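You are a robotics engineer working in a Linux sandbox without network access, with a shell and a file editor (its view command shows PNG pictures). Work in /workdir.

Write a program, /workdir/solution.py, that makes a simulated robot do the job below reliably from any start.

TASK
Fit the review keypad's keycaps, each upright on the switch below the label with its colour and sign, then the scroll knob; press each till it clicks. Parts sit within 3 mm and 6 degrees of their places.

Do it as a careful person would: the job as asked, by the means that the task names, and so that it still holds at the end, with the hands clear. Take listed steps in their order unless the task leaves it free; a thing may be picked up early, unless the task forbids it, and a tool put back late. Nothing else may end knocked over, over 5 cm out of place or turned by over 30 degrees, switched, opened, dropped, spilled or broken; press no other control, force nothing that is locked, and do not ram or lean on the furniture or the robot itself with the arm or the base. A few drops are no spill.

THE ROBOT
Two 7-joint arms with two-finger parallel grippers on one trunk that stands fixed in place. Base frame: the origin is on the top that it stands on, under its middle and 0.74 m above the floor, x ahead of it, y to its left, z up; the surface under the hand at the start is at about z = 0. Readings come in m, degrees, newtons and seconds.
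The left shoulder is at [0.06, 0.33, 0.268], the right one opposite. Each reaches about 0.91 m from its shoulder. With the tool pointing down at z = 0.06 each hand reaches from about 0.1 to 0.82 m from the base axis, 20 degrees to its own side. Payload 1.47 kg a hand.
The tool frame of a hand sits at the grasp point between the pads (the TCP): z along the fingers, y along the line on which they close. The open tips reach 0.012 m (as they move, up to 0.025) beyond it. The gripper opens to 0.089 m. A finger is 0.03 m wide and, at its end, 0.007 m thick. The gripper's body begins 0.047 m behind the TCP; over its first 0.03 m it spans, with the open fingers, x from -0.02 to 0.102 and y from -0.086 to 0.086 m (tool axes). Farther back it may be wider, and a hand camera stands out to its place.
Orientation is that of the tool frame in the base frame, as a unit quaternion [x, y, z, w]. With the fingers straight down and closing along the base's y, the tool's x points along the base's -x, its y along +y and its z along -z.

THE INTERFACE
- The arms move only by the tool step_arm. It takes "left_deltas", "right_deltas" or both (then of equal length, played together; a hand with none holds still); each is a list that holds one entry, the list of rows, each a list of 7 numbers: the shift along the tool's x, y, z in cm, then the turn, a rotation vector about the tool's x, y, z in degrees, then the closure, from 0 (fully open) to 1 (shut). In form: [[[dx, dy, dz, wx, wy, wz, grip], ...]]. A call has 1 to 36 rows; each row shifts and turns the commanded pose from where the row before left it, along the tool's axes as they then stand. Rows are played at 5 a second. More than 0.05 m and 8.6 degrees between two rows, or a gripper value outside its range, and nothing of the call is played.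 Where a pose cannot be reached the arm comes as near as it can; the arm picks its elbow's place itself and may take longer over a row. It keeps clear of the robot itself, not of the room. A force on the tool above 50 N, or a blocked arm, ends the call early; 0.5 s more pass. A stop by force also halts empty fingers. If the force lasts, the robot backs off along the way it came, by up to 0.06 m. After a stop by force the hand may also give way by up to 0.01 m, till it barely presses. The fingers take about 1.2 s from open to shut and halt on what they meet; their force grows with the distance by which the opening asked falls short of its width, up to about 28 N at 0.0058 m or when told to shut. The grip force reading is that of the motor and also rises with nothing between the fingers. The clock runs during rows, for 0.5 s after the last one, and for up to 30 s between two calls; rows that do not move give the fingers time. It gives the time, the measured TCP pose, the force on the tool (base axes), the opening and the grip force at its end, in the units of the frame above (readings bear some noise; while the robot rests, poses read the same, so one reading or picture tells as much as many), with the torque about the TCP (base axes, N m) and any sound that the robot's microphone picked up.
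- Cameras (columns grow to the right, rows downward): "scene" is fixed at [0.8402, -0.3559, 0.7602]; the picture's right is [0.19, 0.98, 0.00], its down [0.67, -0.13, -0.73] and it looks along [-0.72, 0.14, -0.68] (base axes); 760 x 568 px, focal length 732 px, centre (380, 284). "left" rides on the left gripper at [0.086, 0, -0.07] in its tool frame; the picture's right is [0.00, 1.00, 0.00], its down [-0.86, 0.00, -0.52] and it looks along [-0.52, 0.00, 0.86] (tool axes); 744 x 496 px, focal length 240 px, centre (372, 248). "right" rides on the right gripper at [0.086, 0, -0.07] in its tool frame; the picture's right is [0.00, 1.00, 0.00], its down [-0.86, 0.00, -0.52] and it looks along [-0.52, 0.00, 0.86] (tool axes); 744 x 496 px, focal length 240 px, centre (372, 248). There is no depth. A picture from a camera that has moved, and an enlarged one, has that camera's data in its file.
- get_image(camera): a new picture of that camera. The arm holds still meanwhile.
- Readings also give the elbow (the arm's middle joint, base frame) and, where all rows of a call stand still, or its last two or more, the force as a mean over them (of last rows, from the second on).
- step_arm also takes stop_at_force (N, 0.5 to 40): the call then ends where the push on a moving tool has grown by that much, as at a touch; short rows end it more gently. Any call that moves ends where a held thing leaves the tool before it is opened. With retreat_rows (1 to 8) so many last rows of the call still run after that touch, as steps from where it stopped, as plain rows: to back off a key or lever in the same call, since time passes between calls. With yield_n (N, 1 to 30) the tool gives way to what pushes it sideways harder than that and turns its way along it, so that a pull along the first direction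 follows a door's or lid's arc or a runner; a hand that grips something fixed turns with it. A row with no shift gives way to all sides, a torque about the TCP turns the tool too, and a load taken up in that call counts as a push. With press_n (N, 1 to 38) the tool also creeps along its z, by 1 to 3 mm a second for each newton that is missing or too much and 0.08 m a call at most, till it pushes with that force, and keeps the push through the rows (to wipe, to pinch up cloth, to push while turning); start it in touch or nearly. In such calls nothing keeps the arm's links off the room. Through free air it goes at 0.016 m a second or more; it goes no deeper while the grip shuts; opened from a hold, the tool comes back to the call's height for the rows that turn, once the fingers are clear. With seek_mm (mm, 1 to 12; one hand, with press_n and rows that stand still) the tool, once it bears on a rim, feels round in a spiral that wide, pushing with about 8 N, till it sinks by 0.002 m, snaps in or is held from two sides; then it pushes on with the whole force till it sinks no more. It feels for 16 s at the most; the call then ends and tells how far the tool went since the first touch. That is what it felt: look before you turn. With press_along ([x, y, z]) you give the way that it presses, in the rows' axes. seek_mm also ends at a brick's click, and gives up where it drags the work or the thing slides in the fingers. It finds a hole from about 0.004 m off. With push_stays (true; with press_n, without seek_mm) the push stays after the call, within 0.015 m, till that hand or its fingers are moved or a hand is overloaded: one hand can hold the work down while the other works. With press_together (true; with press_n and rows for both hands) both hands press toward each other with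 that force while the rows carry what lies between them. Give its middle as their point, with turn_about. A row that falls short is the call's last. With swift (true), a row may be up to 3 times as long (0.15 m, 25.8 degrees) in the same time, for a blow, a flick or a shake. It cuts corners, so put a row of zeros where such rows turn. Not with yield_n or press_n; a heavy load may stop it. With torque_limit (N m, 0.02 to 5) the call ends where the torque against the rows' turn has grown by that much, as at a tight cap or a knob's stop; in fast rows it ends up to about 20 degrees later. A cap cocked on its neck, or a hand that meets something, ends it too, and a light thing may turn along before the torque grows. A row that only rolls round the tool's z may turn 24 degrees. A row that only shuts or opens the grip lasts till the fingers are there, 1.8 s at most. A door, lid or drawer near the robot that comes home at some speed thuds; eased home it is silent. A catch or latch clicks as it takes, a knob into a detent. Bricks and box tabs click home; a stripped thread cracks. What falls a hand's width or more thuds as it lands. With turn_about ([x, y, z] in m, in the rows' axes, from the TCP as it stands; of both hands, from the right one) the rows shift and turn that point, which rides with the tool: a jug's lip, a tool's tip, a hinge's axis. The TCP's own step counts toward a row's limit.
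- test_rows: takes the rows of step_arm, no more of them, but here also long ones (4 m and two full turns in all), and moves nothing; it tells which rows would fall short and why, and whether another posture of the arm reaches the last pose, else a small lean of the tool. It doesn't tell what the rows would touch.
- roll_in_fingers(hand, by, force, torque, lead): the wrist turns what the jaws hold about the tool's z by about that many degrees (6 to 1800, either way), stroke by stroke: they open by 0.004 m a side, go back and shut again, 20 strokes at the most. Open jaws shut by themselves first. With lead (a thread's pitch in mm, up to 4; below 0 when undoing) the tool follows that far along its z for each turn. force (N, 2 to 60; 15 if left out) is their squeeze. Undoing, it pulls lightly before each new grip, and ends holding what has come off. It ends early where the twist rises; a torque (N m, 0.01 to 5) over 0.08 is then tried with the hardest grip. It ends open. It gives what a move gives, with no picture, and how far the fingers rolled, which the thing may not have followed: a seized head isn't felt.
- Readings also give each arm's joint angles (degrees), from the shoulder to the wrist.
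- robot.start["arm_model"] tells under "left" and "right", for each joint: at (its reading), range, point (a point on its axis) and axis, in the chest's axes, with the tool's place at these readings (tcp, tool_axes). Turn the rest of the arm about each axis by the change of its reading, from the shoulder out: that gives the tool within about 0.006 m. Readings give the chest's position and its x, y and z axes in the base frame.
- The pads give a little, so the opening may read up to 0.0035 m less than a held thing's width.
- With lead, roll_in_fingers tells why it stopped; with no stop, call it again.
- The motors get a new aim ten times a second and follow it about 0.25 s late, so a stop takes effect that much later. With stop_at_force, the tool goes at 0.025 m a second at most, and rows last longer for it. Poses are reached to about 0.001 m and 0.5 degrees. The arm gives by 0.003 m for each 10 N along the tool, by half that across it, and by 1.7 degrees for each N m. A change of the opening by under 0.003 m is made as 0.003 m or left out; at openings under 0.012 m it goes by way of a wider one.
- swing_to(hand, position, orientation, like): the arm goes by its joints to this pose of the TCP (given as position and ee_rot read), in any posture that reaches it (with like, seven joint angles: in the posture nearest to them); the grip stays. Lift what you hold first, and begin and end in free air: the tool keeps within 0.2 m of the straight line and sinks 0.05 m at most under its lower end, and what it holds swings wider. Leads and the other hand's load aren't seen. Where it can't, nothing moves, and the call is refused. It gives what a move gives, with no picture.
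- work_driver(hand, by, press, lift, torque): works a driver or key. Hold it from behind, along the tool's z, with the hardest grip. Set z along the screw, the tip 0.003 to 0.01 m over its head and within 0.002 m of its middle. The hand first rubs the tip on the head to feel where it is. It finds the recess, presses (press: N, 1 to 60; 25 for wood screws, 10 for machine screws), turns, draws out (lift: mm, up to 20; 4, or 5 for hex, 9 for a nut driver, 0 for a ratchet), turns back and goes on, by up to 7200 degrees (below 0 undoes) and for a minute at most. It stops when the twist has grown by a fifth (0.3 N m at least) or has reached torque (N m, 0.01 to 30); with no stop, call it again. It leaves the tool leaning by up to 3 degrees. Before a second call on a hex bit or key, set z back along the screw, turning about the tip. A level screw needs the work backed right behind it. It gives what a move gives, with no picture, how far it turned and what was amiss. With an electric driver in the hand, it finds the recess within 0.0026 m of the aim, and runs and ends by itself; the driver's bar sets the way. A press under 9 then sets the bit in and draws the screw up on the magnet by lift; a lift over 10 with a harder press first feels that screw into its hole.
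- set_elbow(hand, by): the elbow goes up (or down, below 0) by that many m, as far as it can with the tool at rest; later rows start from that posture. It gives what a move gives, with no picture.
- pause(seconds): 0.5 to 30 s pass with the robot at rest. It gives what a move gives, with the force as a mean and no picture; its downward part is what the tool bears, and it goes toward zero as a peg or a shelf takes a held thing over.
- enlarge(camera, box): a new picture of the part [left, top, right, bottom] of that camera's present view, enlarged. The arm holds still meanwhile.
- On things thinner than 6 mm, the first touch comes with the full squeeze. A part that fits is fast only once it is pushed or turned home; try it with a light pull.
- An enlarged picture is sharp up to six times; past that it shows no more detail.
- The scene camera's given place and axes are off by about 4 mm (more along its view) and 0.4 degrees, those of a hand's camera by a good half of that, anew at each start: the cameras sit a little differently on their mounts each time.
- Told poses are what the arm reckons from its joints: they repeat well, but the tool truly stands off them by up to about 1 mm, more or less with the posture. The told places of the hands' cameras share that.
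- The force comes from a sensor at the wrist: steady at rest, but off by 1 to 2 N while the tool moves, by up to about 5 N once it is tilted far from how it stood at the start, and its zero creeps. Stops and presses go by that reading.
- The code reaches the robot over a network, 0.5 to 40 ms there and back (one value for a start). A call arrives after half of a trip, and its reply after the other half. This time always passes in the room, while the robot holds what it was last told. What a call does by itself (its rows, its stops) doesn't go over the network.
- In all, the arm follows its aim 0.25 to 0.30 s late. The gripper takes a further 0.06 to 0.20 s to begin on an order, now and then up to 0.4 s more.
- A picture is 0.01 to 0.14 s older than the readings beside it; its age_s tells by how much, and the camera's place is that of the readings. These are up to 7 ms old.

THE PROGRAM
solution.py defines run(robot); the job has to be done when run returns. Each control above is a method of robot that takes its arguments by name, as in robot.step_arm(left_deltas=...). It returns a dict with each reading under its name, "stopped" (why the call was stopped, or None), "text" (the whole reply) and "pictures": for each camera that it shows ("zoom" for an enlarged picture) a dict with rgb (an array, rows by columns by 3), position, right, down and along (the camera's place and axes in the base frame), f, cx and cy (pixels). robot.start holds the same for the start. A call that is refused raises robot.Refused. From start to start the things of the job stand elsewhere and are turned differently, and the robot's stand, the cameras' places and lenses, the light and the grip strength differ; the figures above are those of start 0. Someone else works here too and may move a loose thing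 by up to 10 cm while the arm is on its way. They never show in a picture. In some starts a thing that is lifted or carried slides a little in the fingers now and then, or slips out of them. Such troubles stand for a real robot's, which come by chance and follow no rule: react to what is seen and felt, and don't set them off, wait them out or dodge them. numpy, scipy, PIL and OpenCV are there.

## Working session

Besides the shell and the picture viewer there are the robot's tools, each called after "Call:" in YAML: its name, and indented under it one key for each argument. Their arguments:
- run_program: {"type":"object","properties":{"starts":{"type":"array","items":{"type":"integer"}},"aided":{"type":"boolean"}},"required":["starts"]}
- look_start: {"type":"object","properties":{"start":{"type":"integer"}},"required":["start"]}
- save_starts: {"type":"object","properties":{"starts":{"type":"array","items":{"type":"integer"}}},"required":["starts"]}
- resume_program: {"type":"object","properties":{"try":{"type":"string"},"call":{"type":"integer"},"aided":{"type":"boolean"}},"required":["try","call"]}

Start 0 reads:
clock: 0.0
left_position: [0.4618, -0.0304, 0.2489]
left_ee_rot: [-0.001, 1.0, 0.0, 0.0]
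left_wrist_force: [0.0, 0.0, 0.0]
left_ft_torque: [0.0, 0.0, 0.0]
left_opening: 0.0887
left_finger_force: 0.0
left_joint angles: [37.6, 12.7, 4.8, 97.7, -1.1, 69.6, -137.3]
left_elbow: [0.1491, 0.2558, 0.5421]
right_position: [0.4078, -0.4944, 0.3209]
right_ee_rot: [0.0, 1.0, 0.0, 0.0]
right_wrist_force: [0.0, 0.0, 0.0]
right_ft_torque: [0.0, 0.0, 0.0]
right_opening: 0.0887
right_finger_force: 0.1
right_joint angles: [-67.7, -23.2, 34.7, 119.9, 13.2, 79.8, 142.4]
right_elbow: [0.059, -0.2478, 0.5539]
chest position: [-0.0, -0.0001, 0.2679]
chest axes: [[1.0, 0.0, 0.0], [0.0, 1.0, 0.0], [0.0, 0.0, 1.0]]
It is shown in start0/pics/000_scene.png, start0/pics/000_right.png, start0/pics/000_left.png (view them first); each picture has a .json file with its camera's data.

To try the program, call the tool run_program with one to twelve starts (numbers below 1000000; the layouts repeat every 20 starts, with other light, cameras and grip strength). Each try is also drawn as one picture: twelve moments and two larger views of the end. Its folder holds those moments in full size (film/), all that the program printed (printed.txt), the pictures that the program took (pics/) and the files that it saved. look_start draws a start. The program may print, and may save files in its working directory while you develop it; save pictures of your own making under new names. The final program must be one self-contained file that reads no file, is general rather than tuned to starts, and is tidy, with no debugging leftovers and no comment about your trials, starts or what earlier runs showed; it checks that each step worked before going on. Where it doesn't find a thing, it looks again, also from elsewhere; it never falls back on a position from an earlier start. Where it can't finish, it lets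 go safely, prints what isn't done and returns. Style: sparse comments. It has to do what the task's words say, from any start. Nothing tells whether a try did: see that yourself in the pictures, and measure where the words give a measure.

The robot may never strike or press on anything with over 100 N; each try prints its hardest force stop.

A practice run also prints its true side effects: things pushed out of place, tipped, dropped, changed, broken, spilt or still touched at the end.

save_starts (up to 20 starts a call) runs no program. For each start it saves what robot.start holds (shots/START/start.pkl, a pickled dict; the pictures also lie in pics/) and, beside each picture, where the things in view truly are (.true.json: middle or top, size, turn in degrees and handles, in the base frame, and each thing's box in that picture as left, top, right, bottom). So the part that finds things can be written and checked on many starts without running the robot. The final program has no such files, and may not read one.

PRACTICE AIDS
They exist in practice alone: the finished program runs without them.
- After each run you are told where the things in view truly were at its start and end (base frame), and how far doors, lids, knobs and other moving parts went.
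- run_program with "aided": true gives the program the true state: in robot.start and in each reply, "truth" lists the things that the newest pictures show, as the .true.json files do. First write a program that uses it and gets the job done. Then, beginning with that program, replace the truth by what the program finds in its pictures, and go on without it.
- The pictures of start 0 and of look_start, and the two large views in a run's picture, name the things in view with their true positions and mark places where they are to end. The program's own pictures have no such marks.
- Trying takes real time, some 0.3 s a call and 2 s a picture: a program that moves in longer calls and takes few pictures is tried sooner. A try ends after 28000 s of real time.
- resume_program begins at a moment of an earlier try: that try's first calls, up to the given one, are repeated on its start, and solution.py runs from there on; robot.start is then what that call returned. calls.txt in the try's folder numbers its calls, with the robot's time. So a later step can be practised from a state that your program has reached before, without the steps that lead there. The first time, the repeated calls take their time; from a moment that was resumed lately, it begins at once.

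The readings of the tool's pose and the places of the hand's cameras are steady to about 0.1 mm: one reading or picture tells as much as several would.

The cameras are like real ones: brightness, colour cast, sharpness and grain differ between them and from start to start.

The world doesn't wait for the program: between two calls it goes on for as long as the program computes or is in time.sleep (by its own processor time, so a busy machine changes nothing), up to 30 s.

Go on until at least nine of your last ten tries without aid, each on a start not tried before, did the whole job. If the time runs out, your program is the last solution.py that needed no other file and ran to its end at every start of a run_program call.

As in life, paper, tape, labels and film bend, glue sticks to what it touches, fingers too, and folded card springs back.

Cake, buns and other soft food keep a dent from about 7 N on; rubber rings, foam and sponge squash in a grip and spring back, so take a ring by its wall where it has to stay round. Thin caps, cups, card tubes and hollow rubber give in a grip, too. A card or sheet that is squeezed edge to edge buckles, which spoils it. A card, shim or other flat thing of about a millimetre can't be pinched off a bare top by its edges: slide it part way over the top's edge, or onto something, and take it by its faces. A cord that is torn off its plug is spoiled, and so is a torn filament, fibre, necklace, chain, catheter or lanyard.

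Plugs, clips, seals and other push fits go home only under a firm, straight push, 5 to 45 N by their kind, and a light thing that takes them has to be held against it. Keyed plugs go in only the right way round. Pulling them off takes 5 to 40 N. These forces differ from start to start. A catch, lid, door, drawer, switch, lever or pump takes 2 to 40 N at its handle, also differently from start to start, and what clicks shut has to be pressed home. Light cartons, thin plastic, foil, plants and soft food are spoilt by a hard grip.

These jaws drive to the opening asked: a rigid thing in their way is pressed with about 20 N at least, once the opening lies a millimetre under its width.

```bash
cd /workdir; ls -laR . | head -50; cat start0/pics/*.json; nproc; free -g
```

```text
.:
total 16
drwxr-xr-x  4 agent agent 4096 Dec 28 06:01 .
drwxr-xr-x 22 root  root  4096 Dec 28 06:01 ..
drwxr-xr-x  2 agent agent 4096 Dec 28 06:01 pics
drwxr-xr-x  3 agent agent 4096 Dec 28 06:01 start0

./pics:
total 8
drwxr-xr-x 2 agent agent 4096 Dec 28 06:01 .
drwxr-xr-x 4 agent agent 4096 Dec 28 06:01 ..

./start0:
total 12
drwxr-xr-x 3 agent agent 4096 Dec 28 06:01 .
drwxr-xr-x 4 agent agent 4096 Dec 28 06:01 ..
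drwxr-xr-x 2 agent agent 4096 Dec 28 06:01 pics

./start0/pics:
total 1752
drwxr-xr-x 2 agent agent   4096 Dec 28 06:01 .
drwxr-xr-x 3 agent agent   4096 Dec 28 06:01 ..
-rw-r--r-- 1 agent agent    196 Jan  1  1970 000_left.json
-rw-r--r-- 1 agent agent 558545 Jan  1  1970 000_left.png
-rw-r--r-- 1 agent agent    195 Jan  1  1970 000_right.json
-rw-r--r-- 1 agent agent 627122 Jan  1  1970 000_right.png
-rw-r--r-- 1 agent agent    196 Jan  1  1970 000_scene.json
-rw-r--r-- 1 agent agent 578769 Jan  1  1970 000_scene.png
{"position": [0.3754, -0.0305, 0.3199], "right": [0.0003, 1.0, -0.0008], "down": [0.8563, 0.0002, 0.5165], "along": [0.5165, -0.0009, -0.8563], "f": 239.7, "cx": 372.0, "cy": 248.0, "age_s": 0.02}{"position": [0.3216, -0.494, 0.3913], "right": [0.001, 1.0, 0.0004], "down": [0.8564, -0.0011, 0.5163], "along": [0.5163, -0.0002, -0.8564], "f": 239.7, "cx": 372.0, "cy": 248.0, "age_s": 0.035}{"position": [0.8402, -0.3559, 0.7602], "right": [0.1919, 0.9814, 0.0], "down": [0.6709, -0.1311, -0.7299], "along": [-0.7163, 0.14, -0.6836], "f": 732.5, "cx": 380.0, "cy": 284.0, "age_s": 0.046}2
               total        used        free      shared  buff/cache   available
Mem:               3           0           3           0           0           3
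Swap:              0           0           0
```

View /workdir/start0/pics/000_scene.png

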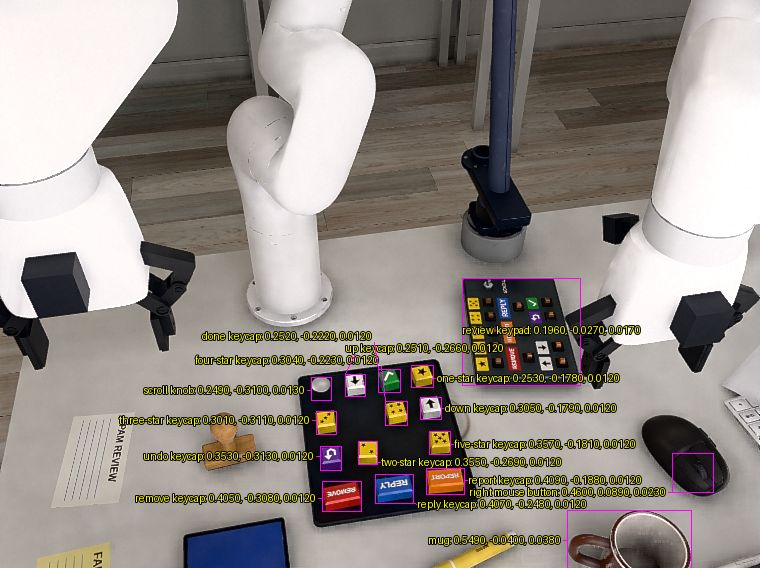

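View /workdir/start0/pics/000_left.png

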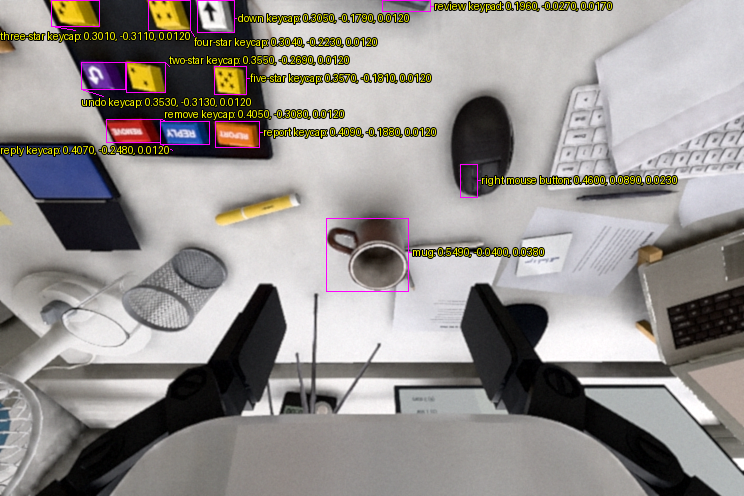

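View /workdir/start0/pics/000_right.png

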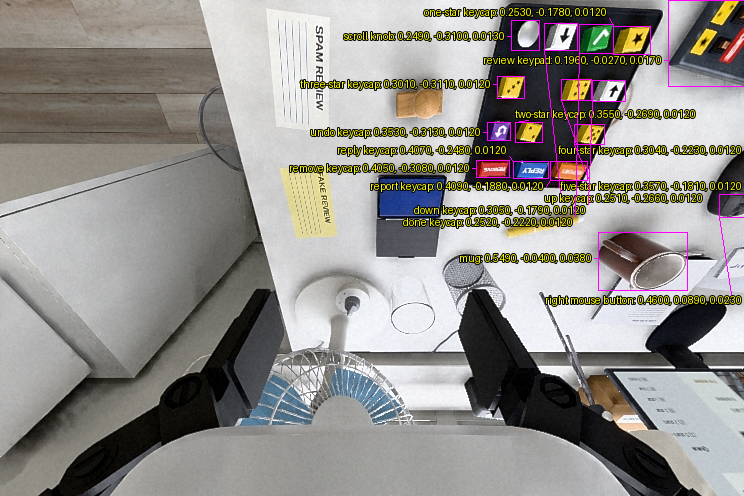

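Call:
save_starts:
  starts: [0,1,2,3,4,5,6,7,8,9,10,11,12,13,14,15,16,17,18,19]

```text
shots/0: start.pkl, pics/000_scene.true.json, pics/000_right.true.json, pics/000_left.true.json
shots/1: start.pkl, pics/000_scene.true.json, pics/000_right.true.json, pics/000_left.true.json
shots/2: start.pkl, pics/000_scene.true.json, pics/000_right.true.json, pics/000_left.true.json
shots/3: start.pkl, pics/000_scene.true.json, pics/000_right.true.json, pics/000_left.true.json
shots/4: start.pkl, pics/000_scene.true.json, pics/000_right.true.json, pics/000_left.true.json
shots/5: start.pkl, pics/000_scene.true.json, pics/000_right.true.json, pics/000_left.true.json
shots/6: start.pkl, pics/000_scene.true.json, pics/000_right.true.json, pics/000_left.true.json
shots/7: start.pkl, pics/000_scene.true.json, pics/000_right.true.json, pics/000_left.true.json
shots/8: start.pkl, pics/000_scene.true.json, pics/000_right.true.json, pics/000_left.true.json
shots/9: start.pkl, pics/000_scene.true.json, pics/000_right.true.json, pics/000_left.true.json
shots/10: start.pkl, pics/000_scene.true.json, pics/000_right.true.json, pics/000_left.true.json
shots/11: start.pkl, pics/000_scene.true.json, pics/000_right.true.json, pics/000_left.true.json
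shots/12: start.pkl, pics/000_scene.true.json, pics/000_right.true.json, pics/000_left.true.json
shots/13: start.pkl, pics/000_scene.true.json, pics/000_right.true.json, pics/000_left.true.json
shots/14: start.pkl, pics/000_scene.true.json, pics/000_right.true.json, pics/000_left.true.json
shots/15: start.pkl, pics/000_scene.true.json, pics/000_right.true.json, pics/000_left.true.json
shots/16: start.pkl, pics/000_scene.true.json, pics/000_right.true.json, pics/000_left.true.json
shots/17: start.pkl, pics/000_scene.true.json, pics/000_right.true.json, pics/000_left.true.json
shots/18: start.pkl, pics/000_scene.true.json, pics/000_right.true.json, pics/000_left.true.json
shots/19: start.pkl, pics/000_scene.true.json, pics/000_right.true.json, pics/000_left.true.json
```

Call:
look_start:
  start: 1

```text
clock: 0.0
left_position: [0.4629, -0.0065, 0.3253]
left_ee_rot: [-0.001, 1.0, -0.001, -0.002]
left_wrist_force: [0.0, 0.0, 0.0]
left_ft_torque: [0.0, 0.0, 0.0]
left_opening: 0.0887
left_finger_force: 0.0
left_joint angles: [30.9, 9.4, 9.9, 89.7, -1.5, 81.1, -139.0]
left_elbow: [0.1401, 0.2718, 0.5491]
right_position: [0.4588, -0.4746, 0.3321]
right_ee_rot: [0.0, 1.0, 0.0, 0.001]
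right_wrist_force: [0.0, 0.0, 0.0]
right_ft_torque: [0.0, 0.0, 0.0]
right_opening: 0.0887
right_finger_force: 0.0
right_joint angles: [-67.1, -14.9, 41.3, 111.1, 9.9, 80.3, 151.5]
right_elbow: [0.0771, -0.2819, 0.5608]
chest position: [0.0001, -0.0, 0.2679]
chest axes: [[1.0, -0.0002, 0.0], [0.0002, 1.0, 0.0], [0.0, 0.0, 1.0]]
pictures: runs/002_start1/pics/000_scene.png, runs/002_start1/pics/000_right.png, runs/002_start1/pics/000_left.png
```

```bash
cd /workdir; ls shots/0 shots/0/pics; cat shots/0/pics/000_scene.true.json; python3 -c "
import pickle
d=pickle.load(open('shots/0/start.pkl','rb'))
for k,v in d.items():
    if k=='pictures':
        for c,p in v.items(): print(c,{a:(b if a!='rgb' else b.shape) for a,b in p.items()})
    else: print(k,v)
"; python3 -c "import cv2,scipy,numpy,sys;print(cv2.__version__,scipy.__version__,numpy.__version__,sys.version)"; pip list 2>/dev/null
```

```text
shots/0:
pics
start.pkl

shots/0/pics:
000_left.json
000_left.png
000_left.true.json
000_right.json
000_right.png
000_right.true.json
000_scene.json
000_scene.png
000_scene.true.json
{"time_s": 0.0, "things": [{"name": "review keypad", "centre": [0.196, -0.027, 0.017], "size": [0.19, 0.136, 0.034], "yaw": 169.0, "tilt": 0, "foot_top_z": [0.0, 0.034], "box": [462, 278, 580, 385]}, {"name": "one-star keycap", "centre": [0.253, -0.178, 0.012], "size": [0.022, 0.022, 0.016], "yaw": -86.0, "tilt": 0, "foot_top_z": [0.004, 0.02], "box": [411, 365, 433, 387]}, {"name": "two-star keycap", "centre": [0.355, -0.269, 0.012], "size": [0.022, 0.022, 0.016], "yaw": -100.0, "tilt": 0, "foot_top_z": [0.004, 0.02], "box": [358, 441, 377, 464]}, {"name": "three-star keycap", "centre": [0.301, -0.311, 0.012], "size": [0.022, 0.022, 0.016], "yaw": -2.0, "tilt": 0, "foot_top_z": [0.004, 0.02], "box":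 [316, 411, 336, 434]}, {"name": "four-star keycap", "centre": [0.304, -0.223, 0.012], "size": [0.022, 0.022, 0.016], "yaw": -88.0, "tilt": 0, "foot_top_z": [0.004, 0.02], "box": [385, 401, 407, 425]}, {"name": "five-star keycap", "centre": [0.357, -0.181, 0.012], "size": [0.022, 0.022, 0.016], "yaw": -97.0, "tilt": 0, "foot_top_z": [0.004, 0.02], "box": [429, 431, 450, 454]}, {"name": "remove keycap", "centre": [0.405, -0.308, 0.012], "size": [0.04, 0.022, 0.016], "yaw": -89.0, "tilt": 0, "foot_top_z": [0.004, 0.02], "box": [322, 481, 361, 511]}, {"name": "report keycap", "centre": [0.409, -0.188, 0.012], "size": [0.04, 0.022, 0.016], "yaw": -96.0, "tilt": 0, "foot_top_z": [0.004, 0.02], "box": [426, 468, 464, 494]}, {"name": "reply keycap", "centre": [0.407, -0.248, 0.012], "size": [0.04, 0.022, 0.016], "yaw": -92.0, "tilt": 0, "foot_top_z": [0.004, 0.02], "box": [375, 474, 413, 503]}, {"name": "up keycap", "centre": [0.251, -0.266, 0.012], "size": [0.022, 0.022, 0.016], "yaw": -92.0, "tilt": 0, "foot_top_z": [0.004, 0.02], "box": [345, 374, 365, 396]}, {"name": "down keycap", "centre": [0.305, -0.179, 0.012], "size": [0.022, 0.022, 0.016], "yaw": -92.0, "tilt": 0, "foot_top_z": [0.004, 0.02], "box": [420, 397, 441, 419]}, {"name": "undo keycap", "centre": [0.353, -0.313, 0.012], "size": [0.022, 0.022, 0.016], "yaw": 178.0, "tilt": 0, "foot_top_z": [0.004, 0.02], "box": [320, 446, 341, 470]}, {"name": "done keycap", "centre": [0.252, -0.222, 0.012], "size": [0.022, 0.022, 0.016], "yaw": -83.0, "tilt": 0, "foot_top_z": [0.004, 0.02], "box": [378, 369, 400, 392]}, {"name": "scroll knob", "centre": [0.249, -0.31, 0.013], "size": [0.024, 0.024, 0.018], "yaw": -92.0, "tilt": 0, "foot_top_z": [0.004, 0.022], "box": [311, 377, 331, 400]}, {"name": "mug", "centre": [0.549, -0.04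, 0.038], "size": [0.113, 0.074, 0.077], "yaw": -115.0, "tilt": 0, "foot_top_z": [0.0, 0.077], "handles": [[0.528, -0.084, 0.044]], "box": [567, 510, 691, 568]}, {"name": "right mouse button", "centre": [0.46, 0.089, 0.023], "handles": [[0.467, 0.089, 0.024]], "moves": "slides", "axis": [0.0, 0.0, -1.0], "now": -0.0, "shut_open": [0.0, 0.001], "box": [672, 453, 713, 492]}]}stopped None
text clock: 0.0
left_position: [0.4618, -0.0304, 0.2489]
left_ee_rot: [-0.001, 1.0, 0.0, 0.0]
left_wrist_force: [0.0, 0.0, 0.0]
left_ft_torque: [0.0, 0.0, 0.0]
left_opening: 0.0887
left_finger_force: 0.0
left_joint angles: [37.6, 12.7, 4.8, 97.7, -1.1, 69.6, -137.3]
left_elbow: [0.1491, 0.2558, 0.5421]
right_position: [0.4078, -0.4944, 0.3209]
right_ee_rot: [0.0, 1.0, 0.0, 0.0]
right_wrist_force: [0.0, 0.0, 0.0]
right_ft_torque: [0.0, 0.0, 0.0]
right_opening: 0.0887
right_finger_force: 0.1
right_joint angles: [-67.7, -23.2, 34.7, 119.9, 13.2, 79.8, 142.4]
right_elbow: [0.059, -0.2478, 0.5539]
chest position: [-0.0, -0.0001, 0.2679]
chest axes: [[1.0, 0.0, 0.0], [0.0, 1.0, 0.0], [0.0, 0.0, 1.0]]
clock 0.0
left_position [0.4618, -0.0304, 0.2489]
left_ee_rot [-0.001, 1.0, 0.0, 0.0]
left_wrist_force [0.0, 0.0, 0.0]
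left_ft_torque [0.0, 0.0, 0.0]
left_opening 0.0887
left_finger_force 0.0
left_joint angles [37.6, 12.7, 4.8, 97.7, -1.1, 69.6, -137.3]
left_elbow [0.1491, 0.2558, 0.5421]
right_position [0.4078, -0.4944, 0.3209]
right_ee_rot [0.0, 1.0, 0.0, 0.0]
right_wrist_force [0.0, 0.0, 0.0]
right_ft_torque [0.0, 0.0, 0.0]
right_opening 0.0887
right_finger_force 0.1
right_joint angles [-67.7, -23.2, 34.7, 119.9, 13.2, 79.8, 142.4]
right_elbow [0.059, -0.2478, 0.5539]
chest position [-0.0, -0.0001, 0.2679]
chest axes [[1.0, 0.0, 0.0], [0.0, 1.0, 0.0], [0.0, 0.0, 1.0]]
scene {'position': array([ 0.8402, -0.3559,  0.7602]), 'right': array([0.1919, 0.9814, 0.    ]), 'down': array([ 0.6709, -0.1311, -0.7299]), 'along': array([-0.7163,  0.14  , -0.6836]), 'f': 732.5, 'cx': 380.0, 'cy': 284.0, 'age_s': 0.046, 'rgb': (568, 760, 3)}
right {'position': array([ 0.3216, -0.494 ,  0.3913]), 'right': array([1.e-03, 1.e+00, 4.e-04]), 'down': array([ 0.8564, -0.0011,  0.5163]), 'along': array([ 5.163e-01, -2.000e-04, -8.564e-01]), 'f': 239.7, 'cx': 372.0, 'cy': 248.0, 'age_s': 0.035, 'rgb': (496, 744, 3)}
left {'position': array([ 0.3754, -0.0305,  0.3199]), 'right': array([ 3.e-04,  1.e+00, -8.e-04]), 'down': array([8.563e-01, 2.000e-04, 5.165e-01]), 'along': array([ 0.5165, -0.0009, -0.8563]), 'f': 239.7, 'cx': 372.0, 'cy': 248.0, 'age_s': 0.02, 'rgb': (496, 744, 3)}
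arm_model {'left': {'at': [37.58, 12.75, 4.81, 97.66, -1.09, 69.61, -137.28], 'range': [[-175.0, 175.0], [-116.0, 118.0], [-175.0, 175.0], [-3.0, 181.0], [-175.0, 175.0], [-95.0, 178.0], [-175.0, 175.0]], 'point': [[0.06, 0.33, 0.0], [0.06, 0.33, 0.0], [0.1112, 0.2906, 0.2858], [0.149, 0.256, 0.2743], [0.406, 0.0212, 0.2278], [0.406, 0.0212, 0.2278], [0.4619, -0.0304, 0.1308]], 'axis': [[0.0, 0.0, -1.0], [0.6099, 0.7925, 0.0], [-0.1749, 0.1346, -0.9754], [0.6725, 0.7398, -0.0185], [-0.6894, 0.6354, 0.3478], [0.6776, 0.7355, -0.0006], [0.0, 0.0008, 1.0]], 'slides': [False, False, False, False, False, False, False], 'tcp': [0.4619, -0.0305, -0.019], 'tool_axes': [[-1.0, -0.0012, 0.0], [-0.0012, 1.0, -0.0008], [0.0, -0.0008, -1.0]]}, 'right': {'at': [-67.65, -23.22, 34.69, 119.94, 13.19, 79.8, 142.38], 'range': [[-175.0, 175.0], [-116.0, 118.0], [-175.0, 175.0], [-3.0, 181.0], [-175.0, 175.0], [-95.0, 178.0], [-175.0, 175.0]], 'point': [[0.06, -0.33, 0.0], [0.06, -0.33, 0.0], [0.0161, -0.2231, 0.2693], [0.0588, -0.2485, 0.2863], [0.3473, -0.4482, 0.2997], [0.3473, -0.4482, 0.2997], [0.4075, -0.4945, 0.2027]], 'axis': [[0.0, 0.0, 1.0], [0.9249, 0.3803, 0.0], [-0.1499, 0.3647, 0.919], [0.5616, 0.7964, -0.2244], [0.78, -0.6001, -0.1777], [0.6098, 0.7926, 0.0002], [-0.0003, 0.0005, -1.0]], 'slides': [False, False, False, False, False, False, False], 'tcp': [0.4075, -0.4944, 0.0529], 'tool_axes': [[-1.0, -0.0008, 0.0003], [-0.0008, 1.0, 0.0005], [-0.0003, 0.0005, -1.0]]}}
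4.12.0 1.16.1 2.3.5 3.13.15 (main, Aug  5 2026, 12:25:43) [GCC 15.3.0]
```

View /workdir/runs/002_start1/pics/000_scene.png

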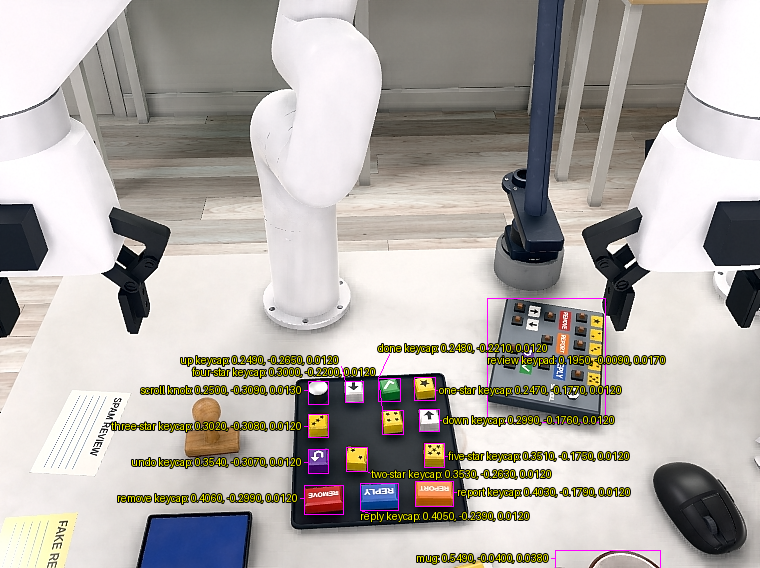

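```bash
cd /workdir; mkdir -p dev; cat > dev/m.py <<'E'
import json,cv2,numpy as np
ims=[]
for s in range(20):
    t=json.load(open(f'shots/{s}/pics/000_scene.true.json'))['things']
    print(s,' | '.join(f"{x['name'].split()[0][:6]} {x['centre'][0]:.3f},{x['centre'][1]:.3f} {x.get('yaw',0):.0f}" for x in t))
    print('   sizes',set(tuple(x['size']) for x in t if 'size' in x))
    im=cv2.imread(f'shots/{s}/pics/000_scene.png')[200:568,200:720].copy()
    cv2.putText(im,str(s),(5,25),0,1,(0,0,255),2)
    ims.append(im)
for k in range(2):
    a=ims[k*10:k*10+10]+[ims[0]*0]*2
    cv2.imwrite(f'dev/m{k}.png',np.vstack([np.hstack(a[i*3:i*3+3]) for i in range(4)]))
E
python3 dev/m.py
```

```text
0 review 0.196,-0.027 169 | one-st 0.253,-0.178 -86 | two-st 0.355,-0.269 -100 | three- 0.301,-0.311 -2 | four-s 0.304,-0.223 -88 | five-s 0.357,-0.181 -97 | remove 0.405,-0.308 -89 | report 0.409,-0.188 -96 | reply 0.407,-0.248 -92 | up 0.251,-0.266 -92 | down 0.305,-0.179 -92 | undo 0.353,-0.313 178 | done 0.252,-0.222 -83 | scroll 0.249,-0.310 -92 | mug 0.549,-0.040 -115 | right 0.460,0.089 0
   sizes {(0.024, 0.024, 0.018), (0.022, 0.022, 0.016), (0.19, 0.136, 0.034), (0.04, 0.022, 0.016), (0.113, 0.074, 0.077)}
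1 review 0.195,-0.009 -17 | one-st 0.247,-0.177 -83 | two-st 0.353,-0.263 -97 | three- 0.302,-0.308 1 | four-s 0.300,-0.220 -85 | five-s 0.351,-0.175 -94 | remove 0.406,-0.299 -86 | report 0.403,-0.179 -93 | reply 0.405,-0.239 -89 | up 0.249,-0.265 -89 | down 0.299,-0.176 -89 | undo 0.354,-0.307 -179 | done 0.248,-0.221 -80 | scroll 0.250,-0.309 -89 | desk 0.687,-0.545 0 | mug 0.549,-0.040 -115
   sizes {(0.024, 0.024, 0.018), (0.022, 0.022, 0.016), (0.19, 0.136, 0.034), (0.04, 0.022, 0.016), (0.113, 0.074, 0.077)}
2 review 0.210,-0.044 1 | one-st 0.229,-0.195 -73 | two-st 0.347,-0.262 -87 | three- 0.304,-0.315 11 | four-s 0.288,-0.228 -75 | five-s 0.331,-0.175 -84 | remove 0.405,-0.289 -76 | report 0.383,-0.171 -83 | reply 0.394,-0.230 -79 | up 0.245,-0.281 -79 | down 0.280,-0.185 -79 | undo 0.355,-0.305 -169 | done 0.237,-0.238 -70 | scroll 0.253,-0.324 -79 | mug 0.549,-0.040 -115 | right 0.460,0.089 0
   sizes {(0.024, 0.024, 0.018), (0.022, 0.022, 0.016), (0.19, 0.136, 0.034), (0.04, 0.022, 0.016), (0.113, 0.074, 0.077)}
3 review 0.214,0.049 40 | one-st 0.259,-0.188 -84 | two-st 0.363,-0.275 -98 | three- 0.311,-0.320 0 | four-s 0.311,-0.232 -86 | five-s 0.363,-0.187 -95 | remove 0.415,-0.313 -87 | report 0.415,-0.193 -94 | reply 0.415,-0.253 -90 | up 0.259,-0.276 -90 | down 0.311,-0.188 -90 | undo 0.363,-0.319 -180 | done 0.259,-0.232 -81 | scroll 0.259,-0.320 -90 | rubber 0.320,-0.430 -85 | keycap 0.337,-0.253 -90
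   sizes {(0.024, 0.024, 0.018), (0.062, 0.032, 0.078), (0.19, 0.136, 0.034), (0.04, 0.022, 0.016), (0.022, 0.022, 0.016), (0.19, 0.215, 0.008)}
4 review 0.207,-0.039 82 | one-st 0.200,-0.190 -84 | two-st 0.305,-0.277 -98 | three- 0.253,-0.321 0 | four-s 0.253,-0.233 -86 | five-s 0.304,-0.189 -95 | remove 0.357,-0.315 -87 | report 0.356,-0.195 -94 | reply 0.357,-0.255 -90 | up 0.201,-0.278 -90 | down 0.252,-0.189 -90 | undo 0.305,-0.321 -180 | done 0.201,-0.234 -81 | scroll 0.201,-0.322 -90 | mug 0.549,-0.040 -115 | right 0.460,0.089 0
   sizes {(0.024, 0.024, 0.018), (0.022, 0.022, 0.016), (0.19, 0.136, 0.034), (0.04, 0.022, 0.016), (0.113, 0.074, 0.077)}
5 review 0.191,0.027 -174 | one-st 0.222,-0.199 -82 | two-st 0.329,-0.282 -96 | three- 0.279,-0.328 2 | four-s 0.275,-0.240 -84 | five-s 0.325,-0.194 -93 | remove 0.383,-0.318 -85 | report 0.378,-0.198 -92 | reply 0.380,-0.258 -88 | up 0.225,-0.287 -88 | down 0.273,-0.196 -88 | undo 0.331,-0.326 -178 | done 0.223,-0.243 -79 | scroll 0.227,-0.331 -88 | rubber 0.320,-0.430 -85 | right 0.460,0.089 0
   sizes {(0.024, 0.024, 0.018), (0.062, 0.032, 0.078), (0.19, 0.136, 0.034), (0.04, 0.022, 0.016), (0.022, 0.022, 0.016)}
6 review 0.209,-0.035 -87 | one-st 0.216,-0.215 -84 | two-st 0.320,-0.303 -98 | three- 0.268,-0.347 0 | four-s 0.268,-0.259 -86 | five-s 0.320,-0.215 -95 | remove 0.372,-0.341 -87 | report 0.372,-0.221 -94 | reply 0.372,-0.281 -90 | up 0.216,-0.303 -90 | down 0.268,-0.215 -90 | undo 0.320,-0.347 -180 | done 0.216,-0.259 -81 | scroll 0.216,-0.347 -90 | mug 0.549,-0.040 -115 | right 0.460,0.089 0
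   sizes {(0.024, 0.024, 0.018), (0.022, 0.022, 0.016), (0.19, 0.136, 0.034), (0.04, 0.022, 0.016), (0.113, 0.074, 0.077)}
7 review 0.348,-0.038 -6 | one-st 0.212,-0.185 -81 | two-st 0.321,-0.267 -95 | three- 0.271,-0.314 3 | four-s 0.266,-0.226 -83 | five-s 0.316,-0.180 -92 | remove 0.375,-0.302 -84 | report 0.368,-0.183 -91 | reply 0.371,-0.242 -87 | up 0.217,-0.273 -87 | down 0.264,-0.183 -87 | undo 0.323,-0.311 -177 | done 0.214,-0.229 -78 | scroll 0.219,-0.317 -87 | rubber 0.320,-0.430 -85 | desk 0.687,-0.544 0
   sizes {(0.024, 0.024, 0.018), (0.062, 0.032, 0.078), (0.19, 0.136, 0.034), (0.04, 0.022, 0.016), (0.022, 0.022, 0.016)}
8 review 0.222,0.046 -31 | one-st 0.221,-0.193 -83 | two-st 0.327,-0.279 -97 | three- 0.276,-0.324 1 | four-s 0.274,-0.236 -85 | five-s 0.325,-0.191 -94 | remove 0.380,-0.316 -86 | report 0.377,-0.196 -93 | reply 0.378,-0.256 -89 | up 0.223,-0.281 -89 | down 0.273,-0.192 -89 | undo 0.328,-0.323 -179 | done 0.222,-0.237 -80 | scroll 0.224,-0.325 -89 | mug 0.549,-0.040 -115 | right 0.460,0.089 0
   sizes {(0.024, 0.024, 0.018), (0.022, 0.022, 0.016), (0.19, 0.136, 0.034), (0.04, 0.022, 0.016), (0.113, 0.074, 0.077)}
9 review 0.212,-0.001 111 | one-st 0.213,-0.206 -82 | two-st 0.319,-0.291 -96 | three- 0.268,-0.337 2 | four-s 0.266,-0.249 -84 | five-s 0.316,-0.203 -93 | remove 0.372,-0.327 -85 | report 0.369,-0.207 -92 | reply 0.370,-0.267 -88 | up 0.215,-0.294 -88 | down 0.265,-0.205 -88 | undo 0.320,-0.335 -178 | done 0.214,-0.250 -79 | scroll 0.216,-0.338 -88 | mug 0.549,-0.040 -115 | right 0.460,0.089 0
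   sizes {(0.024, 0.024, 0.018), (0.022, 0.022, 0.016), (0.19, 0.136, 0.034), (0.04, 0.022, 0.016), (0.113, 0.074, 0.077)}
10 review 0.198,0.028 -130 | one-st 0.208,-0.191 -87 | two-st 0.308,-0.284 -101 | three- 0.254,-0.325 -3 | four-s 0.258,-0.237 -89 | five-s 0.312,-0.196 -98 | remove 0.358,-0.325 -90 | report 0.364,-0.205 -97 | reply 0.361,-0.265 -93 | up 0.204,-0.279 -93 | down 0.260,-0.194 -93 | undo 0.306,-0.328 177 | done 0.206,-0.235 -84 | scroll 0.202,-0.323 -93 | mug 0.549,-0.040 -115 | right 0.460,0.089 0
   sizes {(0.024, 0.024, 0.018), (0.022, 0.022, 0.016), (0.19, 0.136, 0.034), (0.04, 0.022, 0.016), (0.113, 0.074, 0.077)}
11 review 0.209,0.017 161 | one-st 0.245,-0.192 -82 | two-st 0.352,-0.276 -96 | three- 0.301,-0.322 2 | four-s 0.298,-0.234 -84 | five-s 0.349,-0.188 -93 | remove 0.405,-0.312 -85 | report 0.401,-0.192 -92 | reply 0.403,-0.252 -88 | up 0.248,-0.279 -88 | down 0.297,-0.190 -88 | undo 0.353,-0.320 -178 | done 0.246,-0.236 -79 | scroll 0.249,-0.323 -88 | mug 0.549,-0.040 -115 | left 0.455,0.110 0
   sizes {(0.024, 0.024, 0.018), (0.022, 0.022, 0.016), (0.19, 0.136, 0.034), (0.04, 0.022, 0.016), (0.113, 0.074, 0.077)}
12 review 0.306,-0.112 168 | one-st 0.214,-0.259 -84 | two-st 0.317,-0.347 -98 | three- 0.265,-0.391 0 | four-s 0.266,-0.303 -86 | five-s 0.318,-0.259 -95 | remove 0.369,-0.385 -87 | report 0.370,-0.265 -94 | reply 0.370,-0.325 -90 | up 0.213,-0.347 -90 | down 0.266,-0.259 -90 | undo 0.317,-0.391 180 | done 0.214,-0.303 -81 | scroll 0.213,-0.391 -90 | mug 0.549,-0.090 -115 | right 0.460,0.039 0
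   sizes {(0.024, 0.024, 0.018), (0.022, 0.022, 0.016), (0.19, 0.136, 0.034), (0.04, 0.022, 0.016), (0.113, 0.074, 0.077)}
13 review 0.188,-0.035 114 | one-st 0.189,-0.240 -88 | two-st 0.287,-0.335 -102 | three- 0.232,-0.376 -4 | four-s 0.238,-0.288 -90 | five-s 0.293,-0.248 -99 | remove 0.336,-0.377 -91 | report 0.344,-0.257 -98 | reply 0.340,-0.317 -94 | up 0.183,-0.328 -94 | down 0.241,-0.244 -94 | undo 0.284,-0.379 176 | done 0.186,-0.284 -85 | scroll 0.180,-0.372 -94 | index 0.240,-0.640 -6 | left 0.405,0.060 0
   sizes {(0.024, 0.024, 0.018), (0.127, 0.076, 0.0), (0.19, 0.136, 0.034), (0.04, 0.022, 0.016), (0.022, 0.022, 0.016)}
14 review 0.300,-0.039 -173 | one-st 0.245,-0.187 -80 | two-st 0.355,-0.268 -94 | three- 0.306,-0.315 4 | four-s 0.300,-0.228 -82 | five-s 0.349,-0.180 -91 | remove 0.409,-0.303 -83 | report 0.401,-0.183 -90 | reply 0.405,-0.243 -86 | up 0.251,-0.275 -86 | down 0.297,-0.184 -86 | undo 0.357,-0.312 -176 | done 0.248,-0.231 -77 | scroll 0.254,-0.319 -86 | rubber 0.320,-0.430 -85 | right 0.460,0.089 0
   sizes {(0.024, 0.024, 0.018), (0.062, 0.032, 0.078), (0.19, 0.136, 0.034), (0.04, 0.022, 0.016), (0.022, 0.022, 0.016)}
15 review 0.199,-0.122 -73 | one-st 0.241,-0.304 -81 | two-st 0.350,-0.386 -95 | three- 0.300,-0.433 3 | four-s 0.296,-0.345 -83 | five-s 0.345,-0.299 -92 | remove 0.404,-0.422 -84 | report 0.398,-0.302 -91 | reply 0.401,-0.362 -87 | up 0.246,-0.392 -87 | down 0.293,-0.301 -87 | undo 0.352,-0.430 -177 | done 0.244,-0.348 -78 | scroll 0.248,-0.436 -87 | index 0.290,-0.690 -6 | left 0.455,0.010 0
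   sizes {(0.024, 0.024, 0.018), (0.127, 0.076, 0.0), (0.19, 0.136, 0.034), (0.04, 0.022, 0.016), (0.022, 0.022, 0.016)}
16 review 0.228,-0.017 -177 | one-st 0.251,-0.200 -82 | two-st 0.358,-0.284 -96 | three- 0.307,-0.330 2 | four-s 0.304,-0.242 -84 | five-s 0.354,-0.196 -93 | remove 0.411,-0.320 -85 | report 0.407,-0.201 -92 | reply 0.409,-0.261 -88 | up 0.254,-0.288 -88 | down 0.303,-0.198 -88 | undo 0.359,-0.328 -178 | done 0.252,-0.244 -79 | scroll 0.255,-0.332 -88 | desk 0.687,-0.545 0 | mug 0.549,-0.040 -115
   sizes {(0.024, 0.024, 0.018), (0.022, 0.022, 0.016), (0.19, 0.136, 0.034), (0.04, 0.022, 0.016), (0.113, 0.074, 0.077)}
17 review 0.255,-0.103 -7 | one-st 0.211,-0.251 -84 | two-st 0.314,-0.340 -98 | three- 0.262,-0.384 0 | four-s 0.262,-0.296 -86 | five-s 0.315,-0.252 -95 | remove 0.366,-0.378 -87 | report 0.367,-0.258 -94 | reply 0.366,-0.318 -90 | up 0.210,-0.339 -90 | down 0.263,-0.252 -90 | undo 0.314,-0.384 180 | done 0.210,-0.295 -81 | scroll 0.210,-0.383 -90 | left 0.455,0.060 0 | right 0.460,0.039 0
   sizes {(0.022, 0.022, 0.016), (0.19, 0.136, 0.034), (0.04, 0.022, 0.016), (0.024, 0.024, 0.018)}
18 review 0.233,-0.050 6 | one-st 0.256,-0.197 -80 | two-st 0.366,-0.278 -94 | three- 0.317,-0.325 4 | four-s 0.311,-0.238 -82 | five-s 0.360,-0.190 -91 | remove 0.420,-0.313 -83 | report 0.412,-0.193 -90 | reply 0.416,-0.253 -86 | up 0.262,-0.285 -86 | down 0.308,-0.194 -86 | undo 0.369,-0.322 -176 | done 0.259,-0.241 -77 | scroll 0.265,-0.329 -86 | rubber 0.320,-0.430 -85 | ink 0.454,-0.430 -90
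   sizes {(0.024, 0.024, 0.018), (0.062, 0.032, 0.078), (0.19, 0.136, 0.034), (0.11, 0.072, 0.012), (0.04, 0.022, 0.016), (0.022, 0.022, 0.016)}
19 review 0.261,-0.019 89 | one-st 0.226,-0.176 -87 | two-st 0.325,-0.270 -101 | three- 0.271,-0.311 -3 | four-s 0.276,-0.223 -89 | five-s 0.330,-0.182 -98 | remove 0.375,-0.310 -90 | report 0.382,-0.191 -97 | reply 0.378,-0.251 -93 | up 0.221,-0.264 -93 | down 0.278,-0.179 -93 | undo 0.323,-0.314 177 | done 0.224,-0.220 -84 | scroll 0.219,-0.308 -93 | mug 0.549,-0.040 -115 | right 0.460,0.089 0
   sizes {(0.024, 0.024, 0.018), (0.022, 0.022, 0.016), (0.19, 0.136, 0.034), (0.04, 0.022, 0.016), (0.113, 0.074, 0.077)}
```

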